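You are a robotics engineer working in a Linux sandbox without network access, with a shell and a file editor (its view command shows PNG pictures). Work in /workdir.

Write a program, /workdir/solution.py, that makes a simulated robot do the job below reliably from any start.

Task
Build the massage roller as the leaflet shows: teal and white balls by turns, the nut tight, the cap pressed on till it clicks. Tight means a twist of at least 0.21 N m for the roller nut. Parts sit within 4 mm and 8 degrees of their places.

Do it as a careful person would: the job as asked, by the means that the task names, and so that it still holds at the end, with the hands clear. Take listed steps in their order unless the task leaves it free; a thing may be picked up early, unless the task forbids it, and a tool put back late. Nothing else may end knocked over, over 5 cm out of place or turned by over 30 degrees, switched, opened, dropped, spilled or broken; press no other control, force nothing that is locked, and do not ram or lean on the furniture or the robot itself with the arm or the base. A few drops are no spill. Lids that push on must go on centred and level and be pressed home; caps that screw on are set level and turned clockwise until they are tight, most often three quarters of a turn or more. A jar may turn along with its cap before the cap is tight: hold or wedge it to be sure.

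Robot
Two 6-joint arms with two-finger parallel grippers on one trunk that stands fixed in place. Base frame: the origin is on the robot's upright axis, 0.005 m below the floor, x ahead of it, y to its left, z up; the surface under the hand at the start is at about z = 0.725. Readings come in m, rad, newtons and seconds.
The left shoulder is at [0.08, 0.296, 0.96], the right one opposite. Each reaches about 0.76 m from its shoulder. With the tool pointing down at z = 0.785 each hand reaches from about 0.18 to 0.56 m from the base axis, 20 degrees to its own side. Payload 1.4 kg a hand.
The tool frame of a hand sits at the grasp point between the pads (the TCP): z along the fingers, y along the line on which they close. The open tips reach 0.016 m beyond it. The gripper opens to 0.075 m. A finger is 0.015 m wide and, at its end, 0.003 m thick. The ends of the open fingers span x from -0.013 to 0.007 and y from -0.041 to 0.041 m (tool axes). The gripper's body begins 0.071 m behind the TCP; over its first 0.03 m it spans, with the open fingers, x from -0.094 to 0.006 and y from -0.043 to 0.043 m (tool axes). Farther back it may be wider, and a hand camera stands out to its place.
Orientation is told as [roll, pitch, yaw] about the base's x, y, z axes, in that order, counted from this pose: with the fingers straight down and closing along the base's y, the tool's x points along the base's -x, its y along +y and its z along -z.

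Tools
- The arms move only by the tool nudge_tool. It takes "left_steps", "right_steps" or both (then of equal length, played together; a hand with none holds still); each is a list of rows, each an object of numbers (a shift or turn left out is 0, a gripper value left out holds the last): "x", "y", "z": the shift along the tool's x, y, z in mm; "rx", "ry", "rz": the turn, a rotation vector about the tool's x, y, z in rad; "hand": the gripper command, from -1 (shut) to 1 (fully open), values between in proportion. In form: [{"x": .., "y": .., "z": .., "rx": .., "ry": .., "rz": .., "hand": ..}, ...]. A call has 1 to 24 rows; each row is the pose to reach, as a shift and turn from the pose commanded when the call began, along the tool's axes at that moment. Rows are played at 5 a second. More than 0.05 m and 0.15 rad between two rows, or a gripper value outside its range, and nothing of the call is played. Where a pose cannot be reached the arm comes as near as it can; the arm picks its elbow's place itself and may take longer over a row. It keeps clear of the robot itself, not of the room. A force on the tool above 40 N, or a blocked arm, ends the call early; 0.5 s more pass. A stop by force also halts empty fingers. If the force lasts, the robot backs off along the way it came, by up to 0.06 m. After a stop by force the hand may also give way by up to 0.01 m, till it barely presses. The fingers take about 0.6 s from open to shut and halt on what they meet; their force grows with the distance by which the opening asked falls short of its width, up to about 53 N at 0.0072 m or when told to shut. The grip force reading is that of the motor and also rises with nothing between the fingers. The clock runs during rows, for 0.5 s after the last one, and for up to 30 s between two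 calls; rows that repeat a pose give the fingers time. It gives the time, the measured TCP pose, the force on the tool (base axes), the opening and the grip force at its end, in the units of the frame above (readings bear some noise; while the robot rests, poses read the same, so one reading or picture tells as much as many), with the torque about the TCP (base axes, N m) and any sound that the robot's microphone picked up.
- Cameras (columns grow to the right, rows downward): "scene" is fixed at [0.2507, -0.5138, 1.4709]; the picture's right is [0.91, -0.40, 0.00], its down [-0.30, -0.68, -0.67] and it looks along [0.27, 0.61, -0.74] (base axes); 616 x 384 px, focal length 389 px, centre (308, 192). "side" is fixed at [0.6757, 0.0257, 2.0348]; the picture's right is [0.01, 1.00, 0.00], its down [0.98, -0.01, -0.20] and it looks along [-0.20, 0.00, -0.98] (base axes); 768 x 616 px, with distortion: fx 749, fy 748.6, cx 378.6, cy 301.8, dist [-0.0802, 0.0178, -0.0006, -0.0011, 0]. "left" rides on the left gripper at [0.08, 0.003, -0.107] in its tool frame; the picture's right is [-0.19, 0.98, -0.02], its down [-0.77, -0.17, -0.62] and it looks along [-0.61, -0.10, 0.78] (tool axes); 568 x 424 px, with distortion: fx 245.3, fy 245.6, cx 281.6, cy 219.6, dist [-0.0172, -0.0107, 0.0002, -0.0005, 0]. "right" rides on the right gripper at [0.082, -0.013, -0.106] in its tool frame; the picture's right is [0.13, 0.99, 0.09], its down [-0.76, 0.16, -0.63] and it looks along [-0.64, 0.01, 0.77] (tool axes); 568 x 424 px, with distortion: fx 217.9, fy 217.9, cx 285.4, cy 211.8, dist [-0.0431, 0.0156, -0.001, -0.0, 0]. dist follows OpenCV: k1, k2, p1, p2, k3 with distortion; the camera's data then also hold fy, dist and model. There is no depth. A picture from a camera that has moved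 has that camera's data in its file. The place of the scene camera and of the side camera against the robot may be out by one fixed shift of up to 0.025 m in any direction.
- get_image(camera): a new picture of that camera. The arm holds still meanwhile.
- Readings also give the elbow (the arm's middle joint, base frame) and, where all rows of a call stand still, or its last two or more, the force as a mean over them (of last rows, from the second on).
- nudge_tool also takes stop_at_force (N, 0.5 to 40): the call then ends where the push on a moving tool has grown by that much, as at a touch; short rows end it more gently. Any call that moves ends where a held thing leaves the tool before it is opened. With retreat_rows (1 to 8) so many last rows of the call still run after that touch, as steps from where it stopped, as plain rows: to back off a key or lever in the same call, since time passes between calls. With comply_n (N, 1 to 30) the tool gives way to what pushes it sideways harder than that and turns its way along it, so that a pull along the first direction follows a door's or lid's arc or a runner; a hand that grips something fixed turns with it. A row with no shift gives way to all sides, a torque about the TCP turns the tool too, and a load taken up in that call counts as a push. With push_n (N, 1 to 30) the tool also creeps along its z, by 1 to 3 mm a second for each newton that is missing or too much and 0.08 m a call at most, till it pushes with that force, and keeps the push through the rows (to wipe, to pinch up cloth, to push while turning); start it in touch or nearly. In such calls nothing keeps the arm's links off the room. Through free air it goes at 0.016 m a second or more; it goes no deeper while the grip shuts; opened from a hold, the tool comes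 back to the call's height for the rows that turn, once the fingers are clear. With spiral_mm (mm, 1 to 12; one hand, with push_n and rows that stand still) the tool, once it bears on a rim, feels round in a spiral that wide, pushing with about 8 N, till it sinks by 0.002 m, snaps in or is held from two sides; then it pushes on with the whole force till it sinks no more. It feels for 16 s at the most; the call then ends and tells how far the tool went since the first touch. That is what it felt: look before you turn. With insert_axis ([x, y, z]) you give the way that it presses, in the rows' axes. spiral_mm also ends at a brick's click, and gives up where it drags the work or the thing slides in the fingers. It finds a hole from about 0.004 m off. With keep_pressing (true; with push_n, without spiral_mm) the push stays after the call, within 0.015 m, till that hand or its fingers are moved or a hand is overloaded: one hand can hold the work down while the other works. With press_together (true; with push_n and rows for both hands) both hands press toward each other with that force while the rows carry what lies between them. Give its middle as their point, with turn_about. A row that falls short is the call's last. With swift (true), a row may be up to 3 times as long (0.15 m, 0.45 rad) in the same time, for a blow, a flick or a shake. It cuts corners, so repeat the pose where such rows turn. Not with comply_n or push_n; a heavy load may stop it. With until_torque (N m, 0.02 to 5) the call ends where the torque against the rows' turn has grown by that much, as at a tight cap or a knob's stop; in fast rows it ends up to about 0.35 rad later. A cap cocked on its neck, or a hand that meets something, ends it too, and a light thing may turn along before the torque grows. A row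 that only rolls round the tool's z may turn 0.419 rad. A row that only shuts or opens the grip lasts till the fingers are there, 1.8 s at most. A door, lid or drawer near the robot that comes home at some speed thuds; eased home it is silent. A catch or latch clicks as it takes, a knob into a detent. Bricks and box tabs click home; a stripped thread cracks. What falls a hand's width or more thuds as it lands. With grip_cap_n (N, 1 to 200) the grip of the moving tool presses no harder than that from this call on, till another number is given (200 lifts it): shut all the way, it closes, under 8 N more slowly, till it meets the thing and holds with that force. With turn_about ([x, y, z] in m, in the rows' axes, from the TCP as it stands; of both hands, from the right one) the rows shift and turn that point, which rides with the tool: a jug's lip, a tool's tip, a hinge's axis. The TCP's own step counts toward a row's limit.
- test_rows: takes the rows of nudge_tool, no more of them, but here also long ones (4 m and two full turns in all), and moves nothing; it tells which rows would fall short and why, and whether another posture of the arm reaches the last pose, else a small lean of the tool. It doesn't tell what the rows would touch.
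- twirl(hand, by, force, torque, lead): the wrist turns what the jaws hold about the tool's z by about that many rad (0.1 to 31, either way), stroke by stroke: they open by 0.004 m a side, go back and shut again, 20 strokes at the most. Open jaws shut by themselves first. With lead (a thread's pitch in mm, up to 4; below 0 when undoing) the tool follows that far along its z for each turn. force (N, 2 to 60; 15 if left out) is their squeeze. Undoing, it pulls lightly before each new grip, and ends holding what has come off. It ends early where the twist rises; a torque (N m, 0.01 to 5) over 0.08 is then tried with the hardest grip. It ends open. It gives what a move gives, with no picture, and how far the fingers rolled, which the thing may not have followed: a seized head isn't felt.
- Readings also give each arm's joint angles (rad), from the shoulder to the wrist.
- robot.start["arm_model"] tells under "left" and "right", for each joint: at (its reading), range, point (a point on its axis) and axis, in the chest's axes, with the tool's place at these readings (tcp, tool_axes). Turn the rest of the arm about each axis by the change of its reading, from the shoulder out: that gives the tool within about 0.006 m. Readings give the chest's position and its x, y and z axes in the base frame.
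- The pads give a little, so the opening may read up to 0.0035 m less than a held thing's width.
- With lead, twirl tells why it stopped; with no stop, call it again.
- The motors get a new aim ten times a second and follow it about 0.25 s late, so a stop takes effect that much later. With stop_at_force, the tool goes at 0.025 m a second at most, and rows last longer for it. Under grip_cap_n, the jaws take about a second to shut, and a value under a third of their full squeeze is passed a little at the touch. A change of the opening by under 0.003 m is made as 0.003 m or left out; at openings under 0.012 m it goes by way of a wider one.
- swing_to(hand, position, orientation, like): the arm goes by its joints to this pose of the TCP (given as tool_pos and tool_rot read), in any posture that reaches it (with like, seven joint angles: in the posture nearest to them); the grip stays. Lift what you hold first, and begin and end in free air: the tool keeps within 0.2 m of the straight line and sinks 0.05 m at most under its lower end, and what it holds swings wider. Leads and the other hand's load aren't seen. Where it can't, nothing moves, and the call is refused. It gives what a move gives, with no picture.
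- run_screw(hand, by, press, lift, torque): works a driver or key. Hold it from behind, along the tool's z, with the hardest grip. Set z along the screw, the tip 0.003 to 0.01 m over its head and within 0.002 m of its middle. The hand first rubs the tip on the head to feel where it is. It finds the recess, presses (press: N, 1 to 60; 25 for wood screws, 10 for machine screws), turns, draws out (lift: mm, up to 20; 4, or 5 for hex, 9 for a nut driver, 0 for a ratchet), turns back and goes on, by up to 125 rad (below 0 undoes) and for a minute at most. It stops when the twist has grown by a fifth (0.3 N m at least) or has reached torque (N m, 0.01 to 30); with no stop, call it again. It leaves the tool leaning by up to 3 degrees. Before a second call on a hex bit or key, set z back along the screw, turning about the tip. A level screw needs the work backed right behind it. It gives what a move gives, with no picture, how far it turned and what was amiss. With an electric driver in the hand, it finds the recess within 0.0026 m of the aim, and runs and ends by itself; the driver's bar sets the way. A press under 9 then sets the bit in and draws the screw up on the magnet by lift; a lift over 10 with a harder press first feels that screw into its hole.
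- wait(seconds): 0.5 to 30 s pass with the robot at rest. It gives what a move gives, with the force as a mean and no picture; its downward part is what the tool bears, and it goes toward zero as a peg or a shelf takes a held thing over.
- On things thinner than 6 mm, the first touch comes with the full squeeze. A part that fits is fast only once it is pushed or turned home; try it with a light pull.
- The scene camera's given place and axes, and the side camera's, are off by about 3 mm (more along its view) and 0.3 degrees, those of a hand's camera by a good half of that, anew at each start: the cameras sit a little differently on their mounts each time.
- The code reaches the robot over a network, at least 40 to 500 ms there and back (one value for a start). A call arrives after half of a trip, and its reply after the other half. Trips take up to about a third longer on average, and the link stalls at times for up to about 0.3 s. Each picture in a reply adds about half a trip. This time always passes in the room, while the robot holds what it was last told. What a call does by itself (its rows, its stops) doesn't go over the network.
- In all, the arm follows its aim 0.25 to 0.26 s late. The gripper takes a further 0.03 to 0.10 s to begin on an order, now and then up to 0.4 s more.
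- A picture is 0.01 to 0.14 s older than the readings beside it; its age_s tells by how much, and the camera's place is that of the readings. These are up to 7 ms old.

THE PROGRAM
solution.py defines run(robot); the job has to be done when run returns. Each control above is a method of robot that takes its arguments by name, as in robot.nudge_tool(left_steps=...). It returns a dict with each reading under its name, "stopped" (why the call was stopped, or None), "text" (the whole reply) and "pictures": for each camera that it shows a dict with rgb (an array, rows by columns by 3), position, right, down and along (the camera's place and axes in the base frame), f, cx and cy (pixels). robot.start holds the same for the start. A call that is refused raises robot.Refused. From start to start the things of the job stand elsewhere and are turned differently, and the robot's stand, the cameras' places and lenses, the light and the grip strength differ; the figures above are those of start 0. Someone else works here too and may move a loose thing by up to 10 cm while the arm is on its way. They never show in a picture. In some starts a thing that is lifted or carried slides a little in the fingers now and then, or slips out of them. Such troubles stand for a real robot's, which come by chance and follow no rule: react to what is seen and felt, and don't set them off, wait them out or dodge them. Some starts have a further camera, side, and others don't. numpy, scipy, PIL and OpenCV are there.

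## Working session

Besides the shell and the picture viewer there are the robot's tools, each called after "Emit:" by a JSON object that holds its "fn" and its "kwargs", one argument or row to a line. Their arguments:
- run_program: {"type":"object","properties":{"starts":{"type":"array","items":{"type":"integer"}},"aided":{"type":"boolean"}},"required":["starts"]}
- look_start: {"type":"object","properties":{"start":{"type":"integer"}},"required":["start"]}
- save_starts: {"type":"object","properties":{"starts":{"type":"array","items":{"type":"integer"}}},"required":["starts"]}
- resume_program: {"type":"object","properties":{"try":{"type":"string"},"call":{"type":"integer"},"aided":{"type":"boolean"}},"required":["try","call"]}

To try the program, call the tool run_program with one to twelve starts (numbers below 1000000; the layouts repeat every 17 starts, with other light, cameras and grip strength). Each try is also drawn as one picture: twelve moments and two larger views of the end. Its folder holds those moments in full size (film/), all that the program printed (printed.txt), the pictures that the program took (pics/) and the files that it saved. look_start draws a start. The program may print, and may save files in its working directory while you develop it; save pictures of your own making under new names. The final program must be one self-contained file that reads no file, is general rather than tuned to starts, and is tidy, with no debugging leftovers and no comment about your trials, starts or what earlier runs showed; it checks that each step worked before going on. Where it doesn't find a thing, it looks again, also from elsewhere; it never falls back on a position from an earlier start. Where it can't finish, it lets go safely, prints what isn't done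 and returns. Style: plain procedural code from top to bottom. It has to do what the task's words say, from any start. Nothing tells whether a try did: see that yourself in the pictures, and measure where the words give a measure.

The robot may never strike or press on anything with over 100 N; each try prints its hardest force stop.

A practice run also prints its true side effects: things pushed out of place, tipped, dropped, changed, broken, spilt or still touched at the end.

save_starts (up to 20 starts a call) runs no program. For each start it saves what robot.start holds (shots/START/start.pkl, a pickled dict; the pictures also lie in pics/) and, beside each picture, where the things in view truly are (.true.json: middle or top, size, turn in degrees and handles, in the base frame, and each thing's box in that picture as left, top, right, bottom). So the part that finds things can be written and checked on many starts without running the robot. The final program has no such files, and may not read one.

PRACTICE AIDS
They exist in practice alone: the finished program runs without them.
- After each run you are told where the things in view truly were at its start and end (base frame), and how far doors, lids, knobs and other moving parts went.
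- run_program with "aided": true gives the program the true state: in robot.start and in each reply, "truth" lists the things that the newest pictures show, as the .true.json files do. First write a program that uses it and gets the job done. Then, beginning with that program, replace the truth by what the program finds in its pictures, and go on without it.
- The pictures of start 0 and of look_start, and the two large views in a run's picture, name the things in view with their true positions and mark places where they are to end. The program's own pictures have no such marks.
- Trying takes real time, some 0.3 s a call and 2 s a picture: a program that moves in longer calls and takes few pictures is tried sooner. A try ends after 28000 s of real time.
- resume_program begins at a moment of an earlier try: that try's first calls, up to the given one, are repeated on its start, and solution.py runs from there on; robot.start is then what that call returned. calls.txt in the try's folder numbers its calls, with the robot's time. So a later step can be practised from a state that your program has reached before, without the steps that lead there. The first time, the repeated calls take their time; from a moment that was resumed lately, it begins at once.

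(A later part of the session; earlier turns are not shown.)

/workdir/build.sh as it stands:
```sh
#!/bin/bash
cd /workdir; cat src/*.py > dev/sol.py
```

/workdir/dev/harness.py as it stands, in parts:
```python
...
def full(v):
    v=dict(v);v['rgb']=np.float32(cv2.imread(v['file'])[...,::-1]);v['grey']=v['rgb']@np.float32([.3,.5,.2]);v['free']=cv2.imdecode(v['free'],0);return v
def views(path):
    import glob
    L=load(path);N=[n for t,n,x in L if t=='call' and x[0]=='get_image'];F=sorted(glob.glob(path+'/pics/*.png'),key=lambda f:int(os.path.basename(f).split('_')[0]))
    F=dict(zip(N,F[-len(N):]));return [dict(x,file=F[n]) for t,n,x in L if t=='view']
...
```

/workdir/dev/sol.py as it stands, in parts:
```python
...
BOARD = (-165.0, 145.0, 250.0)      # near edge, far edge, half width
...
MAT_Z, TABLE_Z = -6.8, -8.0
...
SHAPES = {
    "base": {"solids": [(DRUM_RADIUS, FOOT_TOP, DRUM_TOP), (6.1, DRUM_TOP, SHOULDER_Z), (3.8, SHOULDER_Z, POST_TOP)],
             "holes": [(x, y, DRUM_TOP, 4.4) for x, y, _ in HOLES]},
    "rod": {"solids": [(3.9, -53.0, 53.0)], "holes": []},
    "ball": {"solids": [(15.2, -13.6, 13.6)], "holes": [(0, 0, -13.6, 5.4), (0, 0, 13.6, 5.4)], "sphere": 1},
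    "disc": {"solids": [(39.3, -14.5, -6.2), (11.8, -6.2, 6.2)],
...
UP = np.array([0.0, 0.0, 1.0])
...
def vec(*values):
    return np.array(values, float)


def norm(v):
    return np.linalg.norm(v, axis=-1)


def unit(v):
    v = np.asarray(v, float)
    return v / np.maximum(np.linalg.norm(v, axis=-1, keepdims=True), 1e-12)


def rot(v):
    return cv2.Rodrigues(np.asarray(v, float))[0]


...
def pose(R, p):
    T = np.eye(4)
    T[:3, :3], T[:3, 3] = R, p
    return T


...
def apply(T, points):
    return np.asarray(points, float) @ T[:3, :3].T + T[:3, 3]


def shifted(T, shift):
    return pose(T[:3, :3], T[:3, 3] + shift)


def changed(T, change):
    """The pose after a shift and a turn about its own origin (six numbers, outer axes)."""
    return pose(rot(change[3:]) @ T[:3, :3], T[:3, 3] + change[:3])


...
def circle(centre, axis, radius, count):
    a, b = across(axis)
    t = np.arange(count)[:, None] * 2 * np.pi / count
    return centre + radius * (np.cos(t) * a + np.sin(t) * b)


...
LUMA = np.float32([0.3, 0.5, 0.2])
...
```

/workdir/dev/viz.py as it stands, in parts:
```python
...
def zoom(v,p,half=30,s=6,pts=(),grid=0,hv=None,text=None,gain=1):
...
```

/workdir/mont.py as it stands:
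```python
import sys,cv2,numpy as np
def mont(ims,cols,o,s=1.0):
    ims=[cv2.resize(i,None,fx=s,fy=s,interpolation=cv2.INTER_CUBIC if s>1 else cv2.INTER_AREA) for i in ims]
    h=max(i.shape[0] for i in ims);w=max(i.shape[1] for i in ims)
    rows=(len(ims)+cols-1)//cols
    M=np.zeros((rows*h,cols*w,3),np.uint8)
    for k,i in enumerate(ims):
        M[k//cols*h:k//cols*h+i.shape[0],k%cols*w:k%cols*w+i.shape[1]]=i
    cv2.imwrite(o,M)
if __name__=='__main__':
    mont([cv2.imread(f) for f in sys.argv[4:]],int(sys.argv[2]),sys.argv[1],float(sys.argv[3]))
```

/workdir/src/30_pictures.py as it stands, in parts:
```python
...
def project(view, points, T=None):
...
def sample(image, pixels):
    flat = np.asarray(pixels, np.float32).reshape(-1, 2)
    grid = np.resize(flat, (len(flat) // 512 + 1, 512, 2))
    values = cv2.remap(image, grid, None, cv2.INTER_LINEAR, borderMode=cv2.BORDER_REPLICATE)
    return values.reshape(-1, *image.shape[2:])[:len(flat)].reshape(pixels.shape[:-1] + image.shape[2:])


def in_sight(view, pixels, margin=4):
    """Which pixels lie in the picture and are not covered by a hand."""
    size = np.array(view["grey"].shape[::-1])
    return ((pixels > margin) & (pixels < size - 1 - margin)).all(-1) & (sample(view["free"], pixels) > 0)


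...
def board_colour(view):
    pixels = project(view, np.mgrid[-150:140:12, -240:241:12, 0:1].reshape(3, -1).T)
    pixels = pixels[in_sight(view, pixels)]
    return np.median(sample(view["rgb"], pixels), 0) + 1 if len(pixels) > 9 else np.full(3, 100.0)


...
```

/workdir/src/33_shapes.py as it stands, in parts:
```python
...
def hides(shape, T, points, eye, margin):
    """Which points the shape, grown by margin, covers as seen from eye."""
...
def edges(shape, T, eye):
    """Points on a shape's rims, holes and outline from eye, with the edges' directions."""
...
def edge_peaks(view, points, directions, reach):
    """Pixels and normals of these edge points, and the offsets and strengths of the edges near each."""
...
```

View /workdir/v/a.png

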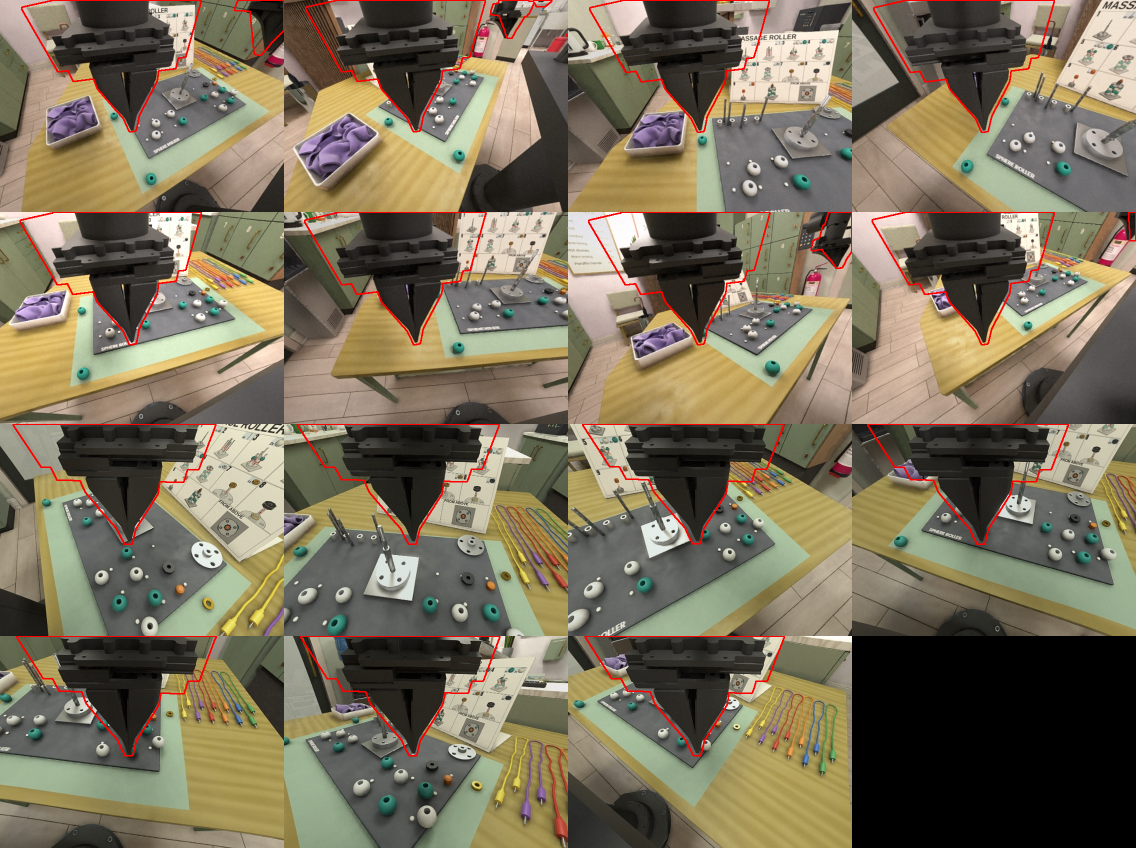

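```bash
cd /workdir && cat >> src/33_shapes.py <<'E'


def edge_evidence(views, shape, T, freedom, others, width):
    """For each edge point in sight: how far each freedom moves it, and the edges found near it."""
    found = []
    for view in views:
        eye = view["T"][:3, 3]
        points, directions = edges(shape, T, eye)
        seen = in_sight(view, project(view, points)) & ~hides(shape, T, points, eye, -0.2)
        for other in others:
            if seen.any() and norm(np.cross(other["T"][:3, 3] - eye, unit(T[:3, 3] - eye))) < 170:
                seen &= ~hides(SHAPES[other["kind"]], other["T"], points, eye, 0.4)
        if seen.sum() > 3:
            points, directions = points[seen], directions[seen]
            pixels, normals, offsets, strengths = edge_peaks(view, points, directions, width)
            moved = points + 1e-3 * (freedom[:, None, :3] + np.cross(freedom[:, None, 3:], points - T[:3, 3]))
            found.append((1e3 * ((project(view, moved) - pixels) * normals).sum(2).T, offsets, strengths))
    return [np.vstack(column) for column in zip(*found)]


def fit_shape(views, shape, guess, freedom, others=()):
    """Fits a shape to the edges in the pictures. Each row of freedom is a likely change of its pose.

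    Returns the pose, the share of its edges that the pictures confirm, and the spread left, 6 by 6.
    """
    found = edge_evidence(views, shape, guess, freedom, others, 14)
    if not found:
        return guess, 0.0, freedom.T @ freedom
    J, offsets, strengths = found
    rows, x, random = np.arange(len(J))[:, None], np.zeros(len(freedom)), np.random.default_rng(0)
    padded = np.pad(strengths, ((0, 0), (6, 6)))
    worth = np.max([np.roll(padded, k, 1) * (1 - (k / 5) ** 2) for k in range(-4, 5)], 0)
    for scale in (1.4, 0.7, 0.25):
        trials = np.vstack([x, x + scale * random.normal(size=(250 * len(x), len(x)))])
        index = np.clip(2 * J @ trials.T + worth.shape[1] / 2, 0, worth.shape[1] - 1).astype(int)
        x = trials[(worth[rows, index].mean(0) - 0.006 * (trials ** 2).sum(1)).argmax()]
    for blur in (1.2, 0.7):
        found = edge_evidence(views, shape, changed(guess, x @ freedom), freedom, others, 3)
        if not found:
            return guess, 0.0, freedom.T @ freedom
        J, offsets, strengths = found
        offsets, rows = offsets + (J @ x)[:, None], np.arange(len(J))
        for _ in range(4):
            weights = strengths * np.exp(-0.5 * ((offsets - (J @ x)[:, None]) / blur) ** 2)
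            best = weights.argmax(1)
            weight = weights[rows, best]
            certainty = J.T @ (J * weight[:, None]) + np.eye(len(x))
            x = np.linalg.solve(certainty, J.T @ (weight * offsets[rows, best]))
    return changed(guess, x @ freedom), weight.sum() / (len(J) + 4), freedom.T @ np.linalg.solve(certainty, freedom)


def shifts(x, y, z):
    return np.diag(vec(x, y, z, 0, 0, 0))[:3]


def turn(axis, angle):
    return np.r_[0, 0, 0, angle * np.asarray(axis)][None]
E
cat > src/35_find.py <<'E'


# ---------------------------------------------------------------- finding the loose parts

MAP_STEP = 1.25
MAP = np.mgrid[-275:180:MAP_STEP, -365:365:MAP_STEP, 0:1].squeeze().transpose(1, 2, 0)
# The circles (height over the ground, radius) by which a standing part shows in maps from above.
CIRCLES = {"rod": [(z, 3.9) for z in (13.5, 27, 50, 75, 100)], "ball": [(13.5, 15.4), (13.5, 15.4), (27, 5.4)],
           "disc": [(8, 39.3)], "washer": [(8, 10.8), (8, 5)], "nut": [(15.5, 14.7), (15.5, 4.3)],
           "cap": [(13.5, 8.4), (8, 8.4)]}


def ground_level(p):
    on_board = (p[..., 0] > BOARD[0]) & (p[..., 0] < BOARD[1]) & (np.abs(p[..., 1]) < BOARD[2])
    return np.where(on_board, 0.0, TABLE_Z)


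def edge_map(views, z):
    """The edges that the pictures agree on at height z, as complex numbers of twice their angle."""
    total, weights = 0, 0.05
    coarse = cv2.resize(MAP, None, fx=0.25, fy=0.25, interpolation=cv2.INTER_AREA) + z * UP
    for view in views:
        away = view["T"][:3, 3] - coarse
        detail = (view["f"][0] * away[..., 2] / norm(away) ** 2).clip(0, 0.8) ** 2
        layers = cv2.resize(np.float32(np.dstack([project(view, coarse), detail])), MAP.shape[1::-1])
        pixels = np.ascontiguousarray(layers[..., :2])
        image = cv2.remap(view["rgb"], pixels, None, cv2.INTER_LINEAR)
        free = cv2.erode(cv2.remap(view["free"], pixels, None, cv2.INTER_NEAREST), np.ones((5, 5)))
        slope = (cv2.Sobel(image, -1, 0, 1) + 1j * cv2.Sobel(image, -1, 1, 0)) ** 2 @ np.ones(3, np.float32)
        weight = layers[..., 2] * free
        total = total + weight * slope / (np.abs(slope) + 0.5 * (image @ LUMA + 60) ** 2)
        weights = weights + weight
    return total / weights


def circle_map(edges, radius):
    """How well a circle of this radius round each place of the map lies on edges."""
    half = int(radius / MAP_STEP) + 4
    x, y = np.mgrid[-half:half + 1, -half:half + 1] * MAP_STEP
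    ring = np.exp(-0.5 * (np.hypot(x, y) - radius) ** 2)
    ring = ring / ring.sum() * np.exp(2j * np.arctan2(y, x))
    return cv2.filter2D(edges.real, -1, ring.real) + cv2.filter2D(edges.imag, -1, ring.imag)


def peaks(score, least, count):
    """The best places of a map, with their scores."""
    best = (score >= cv2.dilate(score, np.ones((11, 11)))) & (score > least)
    order = np.argsort(-score[best])[:count]
    return list(zip(MAP[best][order], score[best][order]))


def likely_places(views):
    heights = {z for circles in CIRCLES.values() for z, _ in circles}
    maps = {(level, z): edge_map(views, level + z) for level in (0.0, TABLE_Z) for z in heights}
    scores = {}
    for kind, circles in CIRCLES.items():
        high, low = (np.mean([circle_map(maps[level, z], r) for z, r in circles], 0) for level in (0.0, TABLE_Z))
        scores[kind] = np.where(ground_level(MAP) == 0, high, low)
    return scores
E
cat > dev/t16.py <<'E'
from viz import *
import harness as H,time
p='runs/010_start%s'%sys.argv[1];V=[H.full(v) for v in H.views(p)]
t=time.time();S=likely_places(V);print(time.time()-t)
for k,s in S.items():print(k,[(int(p[0]),int(p[1]),round(float(x),2)) for p,x in peaks(s,.1,18 if k=='ball' else 7)])
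mont([cv2.cvtColor(np.uint8(np.clip(s*400,0,255))[::-1,::-1],cv2.COLOR_GRAY2BGR) for s in S.values()],2,'v/a.png')
E
./build.sh; python3 dev/t16.py 3;python3 dev/t16.py 5;python3 dev/t16.py 10; python3 dev/t16.py 12
```

```text
2.4826290607452393
rod [(-97, -243, 0.22), (-216, 273, 0.18), (-58, -91, 0.18), (-125, -181, 0.17), (-72, 167, 0.16), (-61, 92, 0.16), (-60, -211, 0.16)]
ball [(-66, -150, 0.66), (-135, -115, 0.65), (-216, 273, 0.62), (-111, 191, 0.59), (-96, -243, 0.58), (-61, 92, 0.56), (-72, 167, 0.55), (-125, -182, 0.53), (-60, -211, 0.51), (35, 291, 0.5), (-110, 75, 0.5), (-58, -91, 0.49), (-20, -20, 0.26), (8, -177, 0.26), (21, -276, 0.25), (-20, 20, 0.22), (112, -201, 0.22), (21, -20, 0.19)]
disc [(117, -202, 0.69), (111, -287, 0.2), (1, 0, 0.19), (52, -287, 0.18), (17, -16, 0.17), (-16, 16, 0.17), (78, -287, 0.17)]
washer [(30, -278, 0.65), (106, -228, 0.44), (90, -191, 0.44), (128, -175, 0.42), (143, -212, 0.34), (-1, -227, 0.3), (-111, 225, 0.28)]
nut [(6, -176, 0.61), (-65, -150, 0.38), (-135, -115, 0.37), (-96, -243, 0.36), (145, -212, 0.35), (-123, -182, 0.34), (-216, 272, 0.33)]
cap [(-3, -227, 0.53), (27, -280, 0.46), (103, -230, 0.29), (-60, -146, 0.26), (87, -192, 0.26), (126, -172, 0.25), (126, -202, 0.24)]
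2.617943048477173
rod [(-201, -57, 0.2), (-133, -155, 0.19), (-20, -20, 0.18), (-70, -135, 0.18), (-132, 28, 0.17), (-56, -182, 0.17), (-18, 108, 0.17)]
ball [(-133, -155, 0.7), (-130, 143, 0.6), (-222, -136, 0.59), (-17, 295, 0.58), (-42, 183, 0.56), (-132, 28, 0.54), (-201, -57, 0.53), (-56, -182, 0.53), (-70, -135, 0.52), (-18, 108, 0.47), (-221, 268, 0.42), (-87, -313, 0.32), (-20, -20, 0.26), (-3, -153, 0.24), (-18, -230, 0.23), (-20, 20, 0.23), (78, -155, 0.22), (21, -20, 0.2)]
disc [(83, -155, 0.75), (17, -16, 0.17), (111, -287, 0.17), (67, -287, 0.17), (0, 0, 0.17), (100, -156, 0.16), (-15, -16, 0.16)]
washer [(-12, -230, 0.75), (85, -125, 0.45), (53, -152, 0.45), (81, -183, 0.45), (112, -156, 0.41), (-48, -225, 0.32), (-48, -105, 0.31)]
nut [(-1, -153, 0.58), (-201, -57, 0.4), (-128, 143, 0.4), (-133, -153, 0.4), (-221, 268, 0.33), (-55, -183, 0.32), (-222, -140, 0.31)]
cap [(32, -203, 0.55), (-15, -227, 0.52), (82, -123, 0.33), (80, -186, 0.29), (51, -151, 0.29), (-127, -153, 0.26), (-51, -180, 0.24)]
2.626779794692993
rod [(-71, 243, 0.19), (-63, 175, 0.19), (-58, -210, 0.18), (-157, 33, 0.17), (-65, -123, 0.17), (-202, -112, 0.17), (-155, 198, 0.17)]
ball [(-63, 175, 0.62), (-58, -210, 0.61), (-157, 33, 0.59), (-155, 198, 0.56), (-71, 243, 0.56), (-83, -173, 0.5), (-96, -91, 0.49), (-65, -123, 0.49), (-66, 116, 0.48), (-201, 151, 0.45), (-202, -200, 0.43), (-202, -112, 0.42), (12, -178, 0.25), (-20, 20, 0.25), (-20, -20, 0.24), (95, -176, 0.22), (-11, -131, 0.21), (83, -202, 0.19)]
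disc [(100, -175, 0.72), (111, -288, 0.19), (66, -287, 0.18), (57, -287, 0.18), (81, -287, 0.17), (-201, 130, 0.16), (-16, 16, 0.16)]
washer [(-3, -128, 0.75), (71, -171, 0.45), (96, -203, 0.44), (102, -146, 0.42), (128, -178, 0.34), (31, -288, 0.29), (-111, 225, 0.28)]
nut [(16, -177, 0.61), (-156, 32, 0.4), (-62, 173, 0.37), (-201, 151, 0.34), (-70, 243, 0.33), (-57, -208, 0.32), (-155, 198, 0.31)]
cap [(30, -290, 0.5), (-6, -127, 0.5), (96, -206, 0.3), (-56, 176, 0.28), (67, -171, 0.28), (101, -143, 0.27), (-152, 28, 0.26)]
2.4521565437316895
rod [(-215, -125, 0.29), (-70, 106, 0.19), (-151, 97, 0.18), (-191, -273, 0.17), (-157, -105, 0.17), (-125, 167, 0.17), (-137, 227, 0.16)]
ball [(-137, 227, 0.67), (-125, 167, 0.66), (-151, 97, 0.53), (-50, -181, 0.51), (-158, -105, 0.51), (-67, 152, 0.47), (-70, 106, 0.45), (-78, -73, 0.44), (-215, -125, 0.4), (-190, -273, 0.37), (-25, 270, 0.34), (-33, -287, 0.27), (-183, -23, 0.25), (-20, 20, 0.22), (-20, -20, 0.2), (32, -156, 0.19), (-2, -210, 0.17), (-160, -13, 0.16)]
disc [(-181, -23, 0.46), (-16, 17, 0.17), (-203, 51, 0.16), (18, 16, 0.16), (20, -16, 0.16), (0, 0, 0.15), (-130, 146, 0.15)]
washer [(17, -301, 0.49), (-158, -5, 0.47), (-162, -46, 0.45), (-198, -1, 0.4), (-202, -42, 0.39), (-111, -165, 0.3), (-48, -225, 0.29)]
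nut [(30, -155, 0.51), (-136, 227, 0.39), (-123, 167, 0.38), (-151, 97, 0.34), (-165, -46, 0.3), (-47, -180, 0.29), (-65, 105, 0.29)]
cap [(5, -208, 0.47), (-158, -2, 0.33), (15, -298, 0.3), (-201, 0, 0.3), (-163, -48, 0.29), (-205, -43, 0.29), (-41, -180, 0.25)]
```

View /workdir/v/a.png

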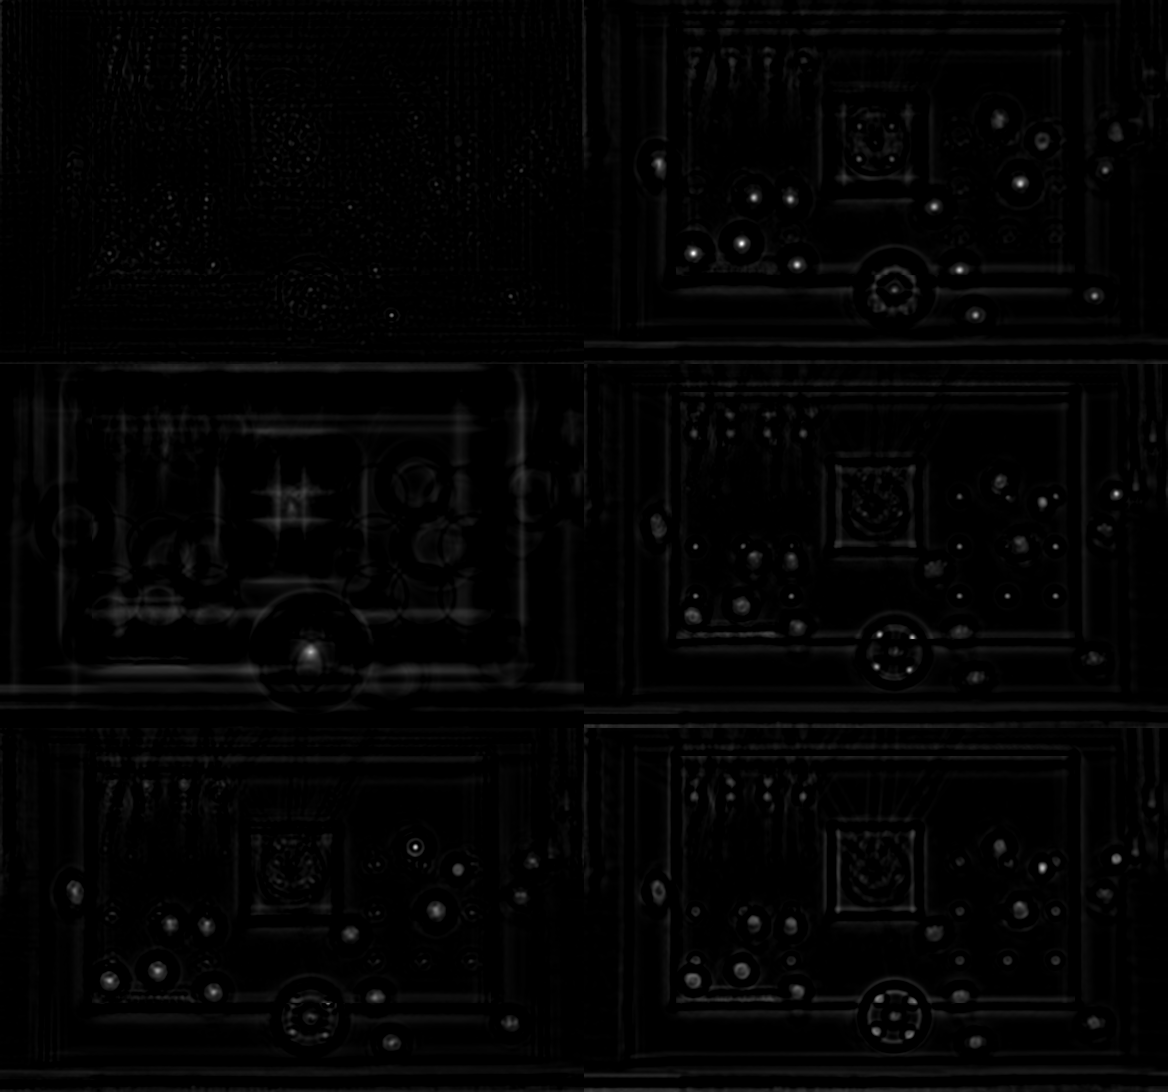

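```bash
cd /workdir && cat > src/35_find.py <<'E'


# ---------------------------------------------------------------- finding the loose parts

MAP_STEP = 1.25
MAP = np.mgrid[-275:180:MAP_STEP, -365:365:MAP_STEP, 0:1].squeeze().transpose(1, 2, 0)
SPHERE = {"solids": [(15.2, -16, 16)], "holes": [], "sphere": 1}


def ground_level(p):
    on_board = (p[..., 0] > BOARD[0]) & (p[..., 0] < BOARD[1]) & (np.abs(p[..., 1]) < BOARD[2])
    return np.where(on_board, 0.0, TABLE_Z)


def edge_image(view, pixels):
    """The edges in a resampled picture, as complex numbers of twice their angle, and where it is valid."""
    pixels = np.ascontiguousarray(pixels, np.float32)
    image = cv2.remap(view["rgb"], pixels, None, cv2.INTER_LINEAR)
    free = cv2.erode(cv2.remap(view["free"], pixels, None, cv2.INTER_NEAREST), np.ones((5, 5)))
    slope = (cv2.Sobel(image, -1, 0, 1) + 1j * cv2.Sobel(image, -1, 1, 0)) ** 2 @ np.ones(3, np.float32)
    return free * slope / (np.abs(slope) + 0.5 * (image @ LUMA + 60) ** 2), free


def edge_map(views, z):
    """The edges that the pictures agree on at height z, as seen from above."""
    total, weights = 0, 0.05
    coarse = cv2.resize(MAP, None, fx=0.25, fy=0.25, interpolation=cv2.INTER_AREA) + z * UP
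    for view in views:
        away = view["T"][:3, 3] - coarse
        detail = (view["f"][0] * away[..., 2] / norm(away) ** 2).clip(0, 0.8) ** 2
        layers = cv2.resize(np.float32(np.dstack([project(view, coarse), detail])), MAP.shape[1::-1])
        found, free = edge_image(view, layers[..., :2])
        total, weights = total + layers[..., 2] * found, weights + layers[..., 2] * free
    return total / weights


def shape_map(layers, shape, T):
    """How well the shape, with the axes and height of T, fits the layered edge maps at each place."""
    eye = vec(0.01, 0, 9000)
    points, directions = edges(shape, T, eye)
    seen = ~hides(shape, T, points, eye, -0.2) & ~hides(shape, T, points + 3 * UP, eye, 0.1)
    seen &= np.abs(directions[:, 2]) < 0.5
    points, angles = points[seen], -(directions[seen, 0] + 1j * directions[seen, 1]) ** 2
    half = int(np.abs(points[:, :2]).max() / MAP_STEP) + 3
    grid = np.mgrid[-half:half + 1, -half:half + 1].transpose(1, 2, 0)[:, :, None] * MAP_STEP
    spread = np.exp(-0.5 * norm(grid - points[:, :2]) ** 2)
    levels = np.abs(points[:, 2:] - list(layers)).argmin(1)
    score = 0
    for k, layer in enumerate(layers.values()):
        if (levels == k).any():
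            kernel = spread @ (angles * (levels == k)) / spread.sum()
            score += cv2.filter2D(layer.real, -1, kernel.real) + cv2.filter2D(layer.imag, -1, kernel.imag)
    return score


def standing_rod_map(views):
    """How well two upright edges, a rod's width apart, rise from each place."""
    total, count = 0, 30
    lean, heading = np.mgrid[0:1.6:0.008, -np.pi:np.pi:0.004]
    sphere = np.dstack([np.sin(lean) * np.cos(heading), np.sin(lean) * np.sin(heading), -np.cos(lean)])
    for view in views:
        eye = view["T"][:3, 3]
        found, free = edge_image(view, project(view, eye + 100 * sphere))
        sums = np.float32(np.dstack([-found.real.clip(None, 0.2), free]) * (lean > 0.3)[..., None]).cumsum(0)
        away = MAP - eye
        far, toward = norm(away[..., :2]) + 1, np.arctan2(away[..., 1], away[..., 0]) + np.pi
        left, right = (np.subtract(*[cv2.remap(
            sums, np.float32((toward + side / far) / 0.004), np.float32(np.arctan2(far, eye[2] - z) / 0.008),
            cv2.INTER_LINEAR, borderMode=cv2.BORDER_REPLICATE) for z in (100, 5)]) for side in (-3.8, 3.8))
        total, count = total + np.minimum(left, right)[..., 0], count + left[..., 1]
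    return total / count


def peaks(score, least, count):
    """The best places of a map, with their scores."""
    best = (score >= cv2.dilate(score, np.ones((11, 11)))) & (score > least)
    order = np.argsort(-score[best])[:count]
    return list(zip(score[best][order], MAP[best][order]))


def resting_pose(kind, R):
    """The pose of a part with these axes that rests on the ground at the origin."""
    depth = -edges(SHAPES[kind], pose(R, 0), vec(9000, 3000, 0))[0][:, 2].min()
    return pose(R, (13.6 if kind == "ball" else depth) * UP)


def likely_poses(views, layers, kind, count):
    """Poses at which parts of this kind may stand or lie."""
    ways = [] if kind == "rod" else [np.eye(3)]
    if kind in ("nut", "cap"):
        ways.append(rot(vec(np.pi, 0, 0)))
    if kind in ("rod", "cap"):
        ways += [rot(yaw * UP) @ rot(vec(0, np.pi / 2, 0))
                 for yaw in (np.arange(0, np.pi, 0.04) if kind == "rod" else np.arange(0, 2 * np.pi, 0.4))]
    if kind == "disc":
        ways = [rot(yaw * UP) for yaw in np.arange(0, np.pi / 2, 0.1)]
    found = []
    for R, level in itertools.product(ways, (0.0, TABLE_Z)):
        T = shifted(resting_pose(kind, R), level * UP)
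        score = shape_map(layers, SHAPES[kind], T) * (ground_level(MAP) == level)
        found += [(fit, shifted(T, p)) for fit, p in peaks(score, 0.12, count)]
    poses = []
    for _, T in sorted(found, key=lambda f: -f[0]):
        if len(poses) < count and sum(norm(T[:3, 3] - other[:3, 3]) < 20 for other in poses) < min(len(ways), 3):
            poses.append(T)
    if kind == "rod":
        poses += [pose(np.eye(3), p + (ground_level(p) + 53) * UP) for _, p in peaks(standing_rod_map(views), 0.1, count)]
    return poses


def tint(views, T, kind):
    """A part's colour in the pictures against the board's: brightness, red over green, green over blue."""
    radius, _, top = max(SHAPES[kind]["solids"])
    points = apply(T, circle(0 * UP if kind in ("ball", "rod", "cap") else top * UP, UP, 0.65 * radius, 12))
    colours = [np.ones((1, 3))]
    for view in views:
        pixels = project(view, points)
        colours.append(sample(view["rgb"], pixels)[in_sight(view, pixels)] / board_colour(view))
    logs = np.log(np.vstack(colours) + 0.05)
    return np.median(np.c_[logs @ LUMA, -np.diff(logs)], 0)


def bore_of_ball(views, centre):
    """The direction of a ball's bore, from where its surface is darkest against the ring round it."""
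    z = np.linspace(0, 1, 1500)[:, None]
    axes = np.sqrt(1 - z ** 2) * np.cos(np.arange(1500)[:, None] * 2.39996 - (0, np.pi / 2, 0)) * (1, 1, 0) + z * UP
    a = unit(np.cross(axes, vec(0.1, 1, -0.01)))
    ring = np.array([np.cos(t) * a + np.sin(t) * np.cross(axes, a) for t in np.arange(8) * np.pi / 4])
    total, weights = 0, 1.0
    for view, end in itertools.product(views, (1, -1)):
        inner, outer = (project(view, centre + end * height * axes + radius * ring)
                        for radius, height in ((3.6, 13.7), (7.6, 13.0)))
        toward = view["T"][:3, 3] - centre
        weight = (end * axes @ unit(toward) - 0.35).clip(0, 0.3) * in_sight(view, outer).all(0) * 600 / norm(toward)
        contrast = np.log((sample(view["grey"], outer) + 10) / (sample(view["grey"], inner) + 10))
        total, weights = total + weight * np.tanh(contrast / 0.4).mean(0), weights + weight
    score = total / weights
    return axes[score.argmax()], score.max()


def with_axis(T, axis):
    """The pose turned the shortest way till its z lies along axis."""
    return changed(T, np.r_[0, 0, 0, unit(np.cross(T[:3, 2], axis) + 1e-9) * np.arccos(np.clip(T[:3, 2] @ axis, -1, 1))])


def nearest_views(views, point, count):
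    views = [view for view in views if in_sight(view, project(view, point[None]))[0]]
    return sorted(views, key=lambda view: norm(view["T"][:3, 3] - point) / view["f"][0])[:count]


def examine(views, kind, guess, others):
    """The loose part of this kind near the guess, with how well the pictures bear it out."""
    views = nearest_views(views, guess[:3, 3], 8)
    freedom = np.vstack([shifts(1.5, 1.5, 0.5), turn(UP, 0.03)])
    if kind == "disc":
        freedom = np.vstack([shifts(2, 2, 2), turn(UP, 0.05), turn((1, 0, 0), 0.07), turn((0, 1, 0), 0.07)])
    if kind == "ball":
        guess = fit_shape(views, SPHERE, guess, shifts(2, 2, 1), others)[0]
        guess = with_axis(guess, bore_of_ball(views, guess[:3, 3])[0]) if views else guess
    T, support, _ = fit_shape(views, SHAPES[kind], guess, freedom, others)
    return {"kind": kind, "T": T, "support": support, "tint": tint(views, T, kind)}
E
cat > dev/t16.py <<'E'
from viz import *
import harness as H,time
p='runs/010_start%s'%sys.argv[1];V=[H.full(v) for v in H.views(p)]
t=time.time();L={z:edge_map(V,z) for z in (-4,0,4,6,8,13,15.5,19,27)};print(time.time()-t)
base=dict(kind='base',T=np.eye(4))
for k,n in(('rod',6),('ball',15),('disc',3),('washer',3),('nut',4),('cap',5)):
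    t=time.time();P=likely_poses(V,L,k,n);t1=time.time();E=[examine(V,k,T,[base]) for T in P];print(k,round(t1-t,1),round(time.time()-t1,1))
    for e in sorted(E,key=lambda e:-e['support'])[(6 if k=='ball' else 0):n]:print('   ',e['T'][:3,3].round(1),e['T'][:3,2],'%.2f'%e['support'],e['tint'])
E
./build.sh; python3 dev/t16.py 5;python3 dev/t16.py 12
```

```text
1.3682174682617188
rod 7.5 0.4
    [110.3  69.9  53.5] [0. 0. 1.] 0.64 [-0.12  0.1   0.09]
    [108.3 200.6  54. ] [0. 0. 1.] 0.58 [-0.12  0.08  0.13]
    [ 75.7 182.9  53.9] [0. 0. 1.] 0.56 [-0.21  0.03  0.05]
    [ 82.2 131.7  53.4] [0. 0. 1.] 0.56 [-0.27  0.03  0.02]
    [-57.   -0.2   5.9] [-0.  1.  0.] 0.46 [-0.37  0.01 -0.  ]
    [-57.   -0.5   5.9] [-0.  1.  0.] 0.46 [-0.37  0.01 -0.  ]
ball 0.1 1.0
    [  -2.1 -153.8   11.4] [ 0.89 -0.45  0.08] 0.51 [-0.34  0.02  0.04]
    [ -89.5 -312.4    6.5] [-0.55 -0.83  0.09] 0.49 [0.62 0.01 0.09]
    [-19.3 108.8  14.2] [0. 0. 1.] 0.48 [-0.03 -0.9   0.05]
    [ -56.9 -182.7   14.1] [0. 0. 1.] 0.43 [ 0.03 -0.89  0.05]
    [ -70.7 -134.7   14. ] [0. 0. 1.] 0.43 [-0.01 -0.9   0.05]
    [-132.5   29.    13.7] [0. 0. 1.] 0.42 [ 0.07 -0.91  0.05]
    [-202.   -56.7    6.4] [ 0.02 -0.05  1.  ] 0.40 [0.76 0.01 0.08]
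    [ -11.8 -230.1   12.2] [-0.36  0.28  0.89] 0.26 [0.12 0.07 0.31]
    [-20.9 -19.7  13.8] [-0.11 -0.08  0.99] 0.23 [0.37 0.02 0.03]
disc 1.6 0.4
    [  83.1 -154.8   14.7] [-0.01 -0.    1.  ] 0.61 [0.64 0.01 0.03]
    [  83.1 -154.9   14.7] [-0.01 -0.    1.  ] 0.61 [0.65 0.01 0.03]
    [  83.1 -154.8   14.7] [-0.01 -0.    1.  ] 0.61 [0.65 0.01 0.03]
washer 0.0 0.1
    [ -12.5 -229.5    4.5] [0. 0. 1.] 0.70 [0.26 0.21 0.78]
    [  54.3 -152.8    3.8] [0. 0. 1.] 0.35 [ 0.64 -0.    0.03]
    [  84.8 -125.8    4.3] [0. 0. 1.] 0.34 [0.54 0.01 0.03]
nut 0.1 0.2
    [  -1.7 -154.    10.2] [0. 0. 1.] 0.60 [-0.2   0.02  0.03]
    [-134.  -154.5   12.1] [0. 0. 1.] 0.44 [0.73 0.01 0.08]
    [-129.6  144.1   11.8] [0. 0. 1.] 0.43 [0.67 0.01 0.04]
    [-201.5  -57.2    1.8] [0. 0. 1.] 0.32 [0.77 0.   0.08]
cap 1.8 0.2
    [  31.7 -204.1    7. ] [ 0. -0. -1.] 0.58 [0.11 0.48 0.44]
    [  31.9 -204.1    8.7] [0. 0. 1.] 0.53 [0.26 0.43 0.43]
    [ -14.6 -229.8    8.3] [0. 0. 1.] 0.40 [0.01 0.23 0.81]
    [ -15.4 -229.8    7.4] [-0. -0. -1.] 0.40 [-0.03  0.22  0.8 ]
    [  78.6 -123.6    7.4] [1.   0.02 0.  ] 0.26 [0.38 0.01 0.03]
1.3452043533325195
rod 7.3 0.5
    [-161.7  196.8   -4.7] [0.01 1.   0.  ] 0.63 [-0.09  0.    0.04]
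    [-161.7  177.    -5.2] [0. 1. 0.] 0.63 [-0.13  0.    0.03]
    [-161.8  196.8   -4.7] [0.01 1.   0.  ] 0.63 [-0.09  0.    0.04]
    [-161.7  177.7   -5.1] [0. 1. 0.] 0.63 [-0.16  0.    0.03]
    [-161.7  172.6   -5.1] [-0.  1.  0.] 0.63 [-0.1   0.01  0.03]
    [-161.6  158.3   -5. ] [-0.01  1.    0.  ] 0.60 [-0.1  -0.    0.03]
ball 0.1 1.1
    [-151.9   98.1   13.9] [0. 0. 1.] 0.54 [-0.02 -0.98  0.13]
    [-79.3 -73.5  13.5] [0. 0. 1.] 0.54 [-0.06 -0.97  0.12]
    [  30.1 -155.1   11. ] [0.98 0.19 0.05] 0.50 [-0.32  0.03  0.03]
    [-158.6 -104.8   13.7] [0. 0. 1.] 0.48 [ 0.   -0.97  0.13]
    [ -33.7 -287.6    4.9] [0. 0. 1.] 0.31 [0.6  0.03 0.08]
    [-214.5 -126.4    2.9] [0.03 0.13 0.99] 0.30 [0.66 0.02 0.06]
    [-191.2 -272.4    3.4] [ 0.03 -0.17  0.98] 0.25 [0.67 0.03 0.06]
    [-159.1  -15.9   10.6] [-0.07  0.98  0.2 ] 0.25 [ 0.77 -0.04 -0.01]
    [-190.8  -26.6    5.6] [0.59 0.18 0.78] 0.23 [ 0.74 -0.03 -0.  ]
disc 1.7 0.3
    [-182.2  -23.7   11.6] [-0.14 -0.    0.99] 0.64 [ 0.78 -0.03  0.  ]
    [-182.2  -23.7   11.6] [-0.14 -0.    0.99] 0.64 [ 0.78 -0.03  0.  ]
    [-182.2  -23.7   11.6] [-0.14 -0.    0.99] 0.64 [ 0.78 -0.03  0.  ]
washer 0.0 0.1
    [  17.  -301.3   -3.6] [0. 0. 1.] 0.58 [0.14 0.22 0.67]
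    [-159.3   -5.1    4.5] [0. 0. 1.] 0.27 [ 0.71 -0.03  0.  ]
    [-163.   -46.2    4.2] [0. 0. 1.] 0.27 [ 0.73 -0.01  0.  ]
nut 0.1 0.2
    [  30.4 -155.1   10.4] [0. 0. 1.] 0.61 [-0.17  0.02  0.02]
    [-125.4  167.3   12.1] [0. 0. 1.] 0.50 [0.68 0.03 0.05]
    [-137.6  227.5   10.3] [0. 0. 1.] 0.43 [0.65 0.03 0.06]
    [-151.8   98.    11.1] [0. 0. 1.] 0.40 [ 0.01 -0.98  0.12]
cap 1.9 0.2
    [   3.1 -208.4    6.8] [ 0. -0. -1.] 0.56 [-0.04  0.51  0.63]
    [   3.3 -208.6    8.6] [0. 0. 1.] 0.51 [0.14 0.48 0.6 ]
    [-202.7    0.1   -0.5] [0. 0. 1.] 0.30 [ 0.6  -0.03  0.02]
    [-165.   -50.1    0.5] [ 0. -0. -1.] 0.28 [0.65 0.01 0.02]
    [-207.   -41.    -0.6] [0. 0. 1.] 0.27 [ 0.73 -0.04  0.01]
```

```bash
cd /workdir && cat > dev/t17.py <<'E'
from viz import *
import harness as H,time
ims=[]
for k,ps in((12,[(-214.5,-126,5),(-191,-272.4,5),(-25,270,6)]),(5,[(-70.7,-134.7,14),(-89.5,-312.4,6)])):
  V=[H.full(v) for v in H.views('runs/010_start%d'%k)]
  for v in V[:2]+V[-1:]:
    c=v['rgb'];F=np.dstack([v['grey'],c[...,0]-c[...,1],c[...,2]-c[...,1]]);d=cv2.blur(F,(1,3));d=1.5*(d[:,2:]-d[:,:-2]);print(k,v['camera'],np.median(np.abs(d),axis=(0,1))*1.5,board_colour(v))
  for p in ps:
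    for v in nearest_views(V,vec(*p),3):
        z=zoom(v,p,22,4,[edges(SHAPES['ball'],pose(np.eye(3),p),v['T'][:3,3])[0][32::3]]);ims.append(z);z=np.float32(zoom(v,p,22,4));ims.append(np.uint8(np.clip(128+4*(z-z.mean(2,keepdims=True)),0,255)))
mont(ims,6,'v/a.png')
E
python3 dev/t17.py
```

```text
12 left [5.7 3.  3. ] [113.84 109.68 103.28]
12 right [4.57 2.25 2.25] [111.99 106.52 108.6 ]
12 scene [4.88 1.5  1.5 ] [124.65 127.31 133.51]
5 left [5.48 3.   2.25] [140.21 142.46 146.28]
5 right [5.77 3.   3.  ] [118.59 112.31 122.  ]
5 scene [4.87 1.5  1.5 ] [109.53 103.16 102.69]
```

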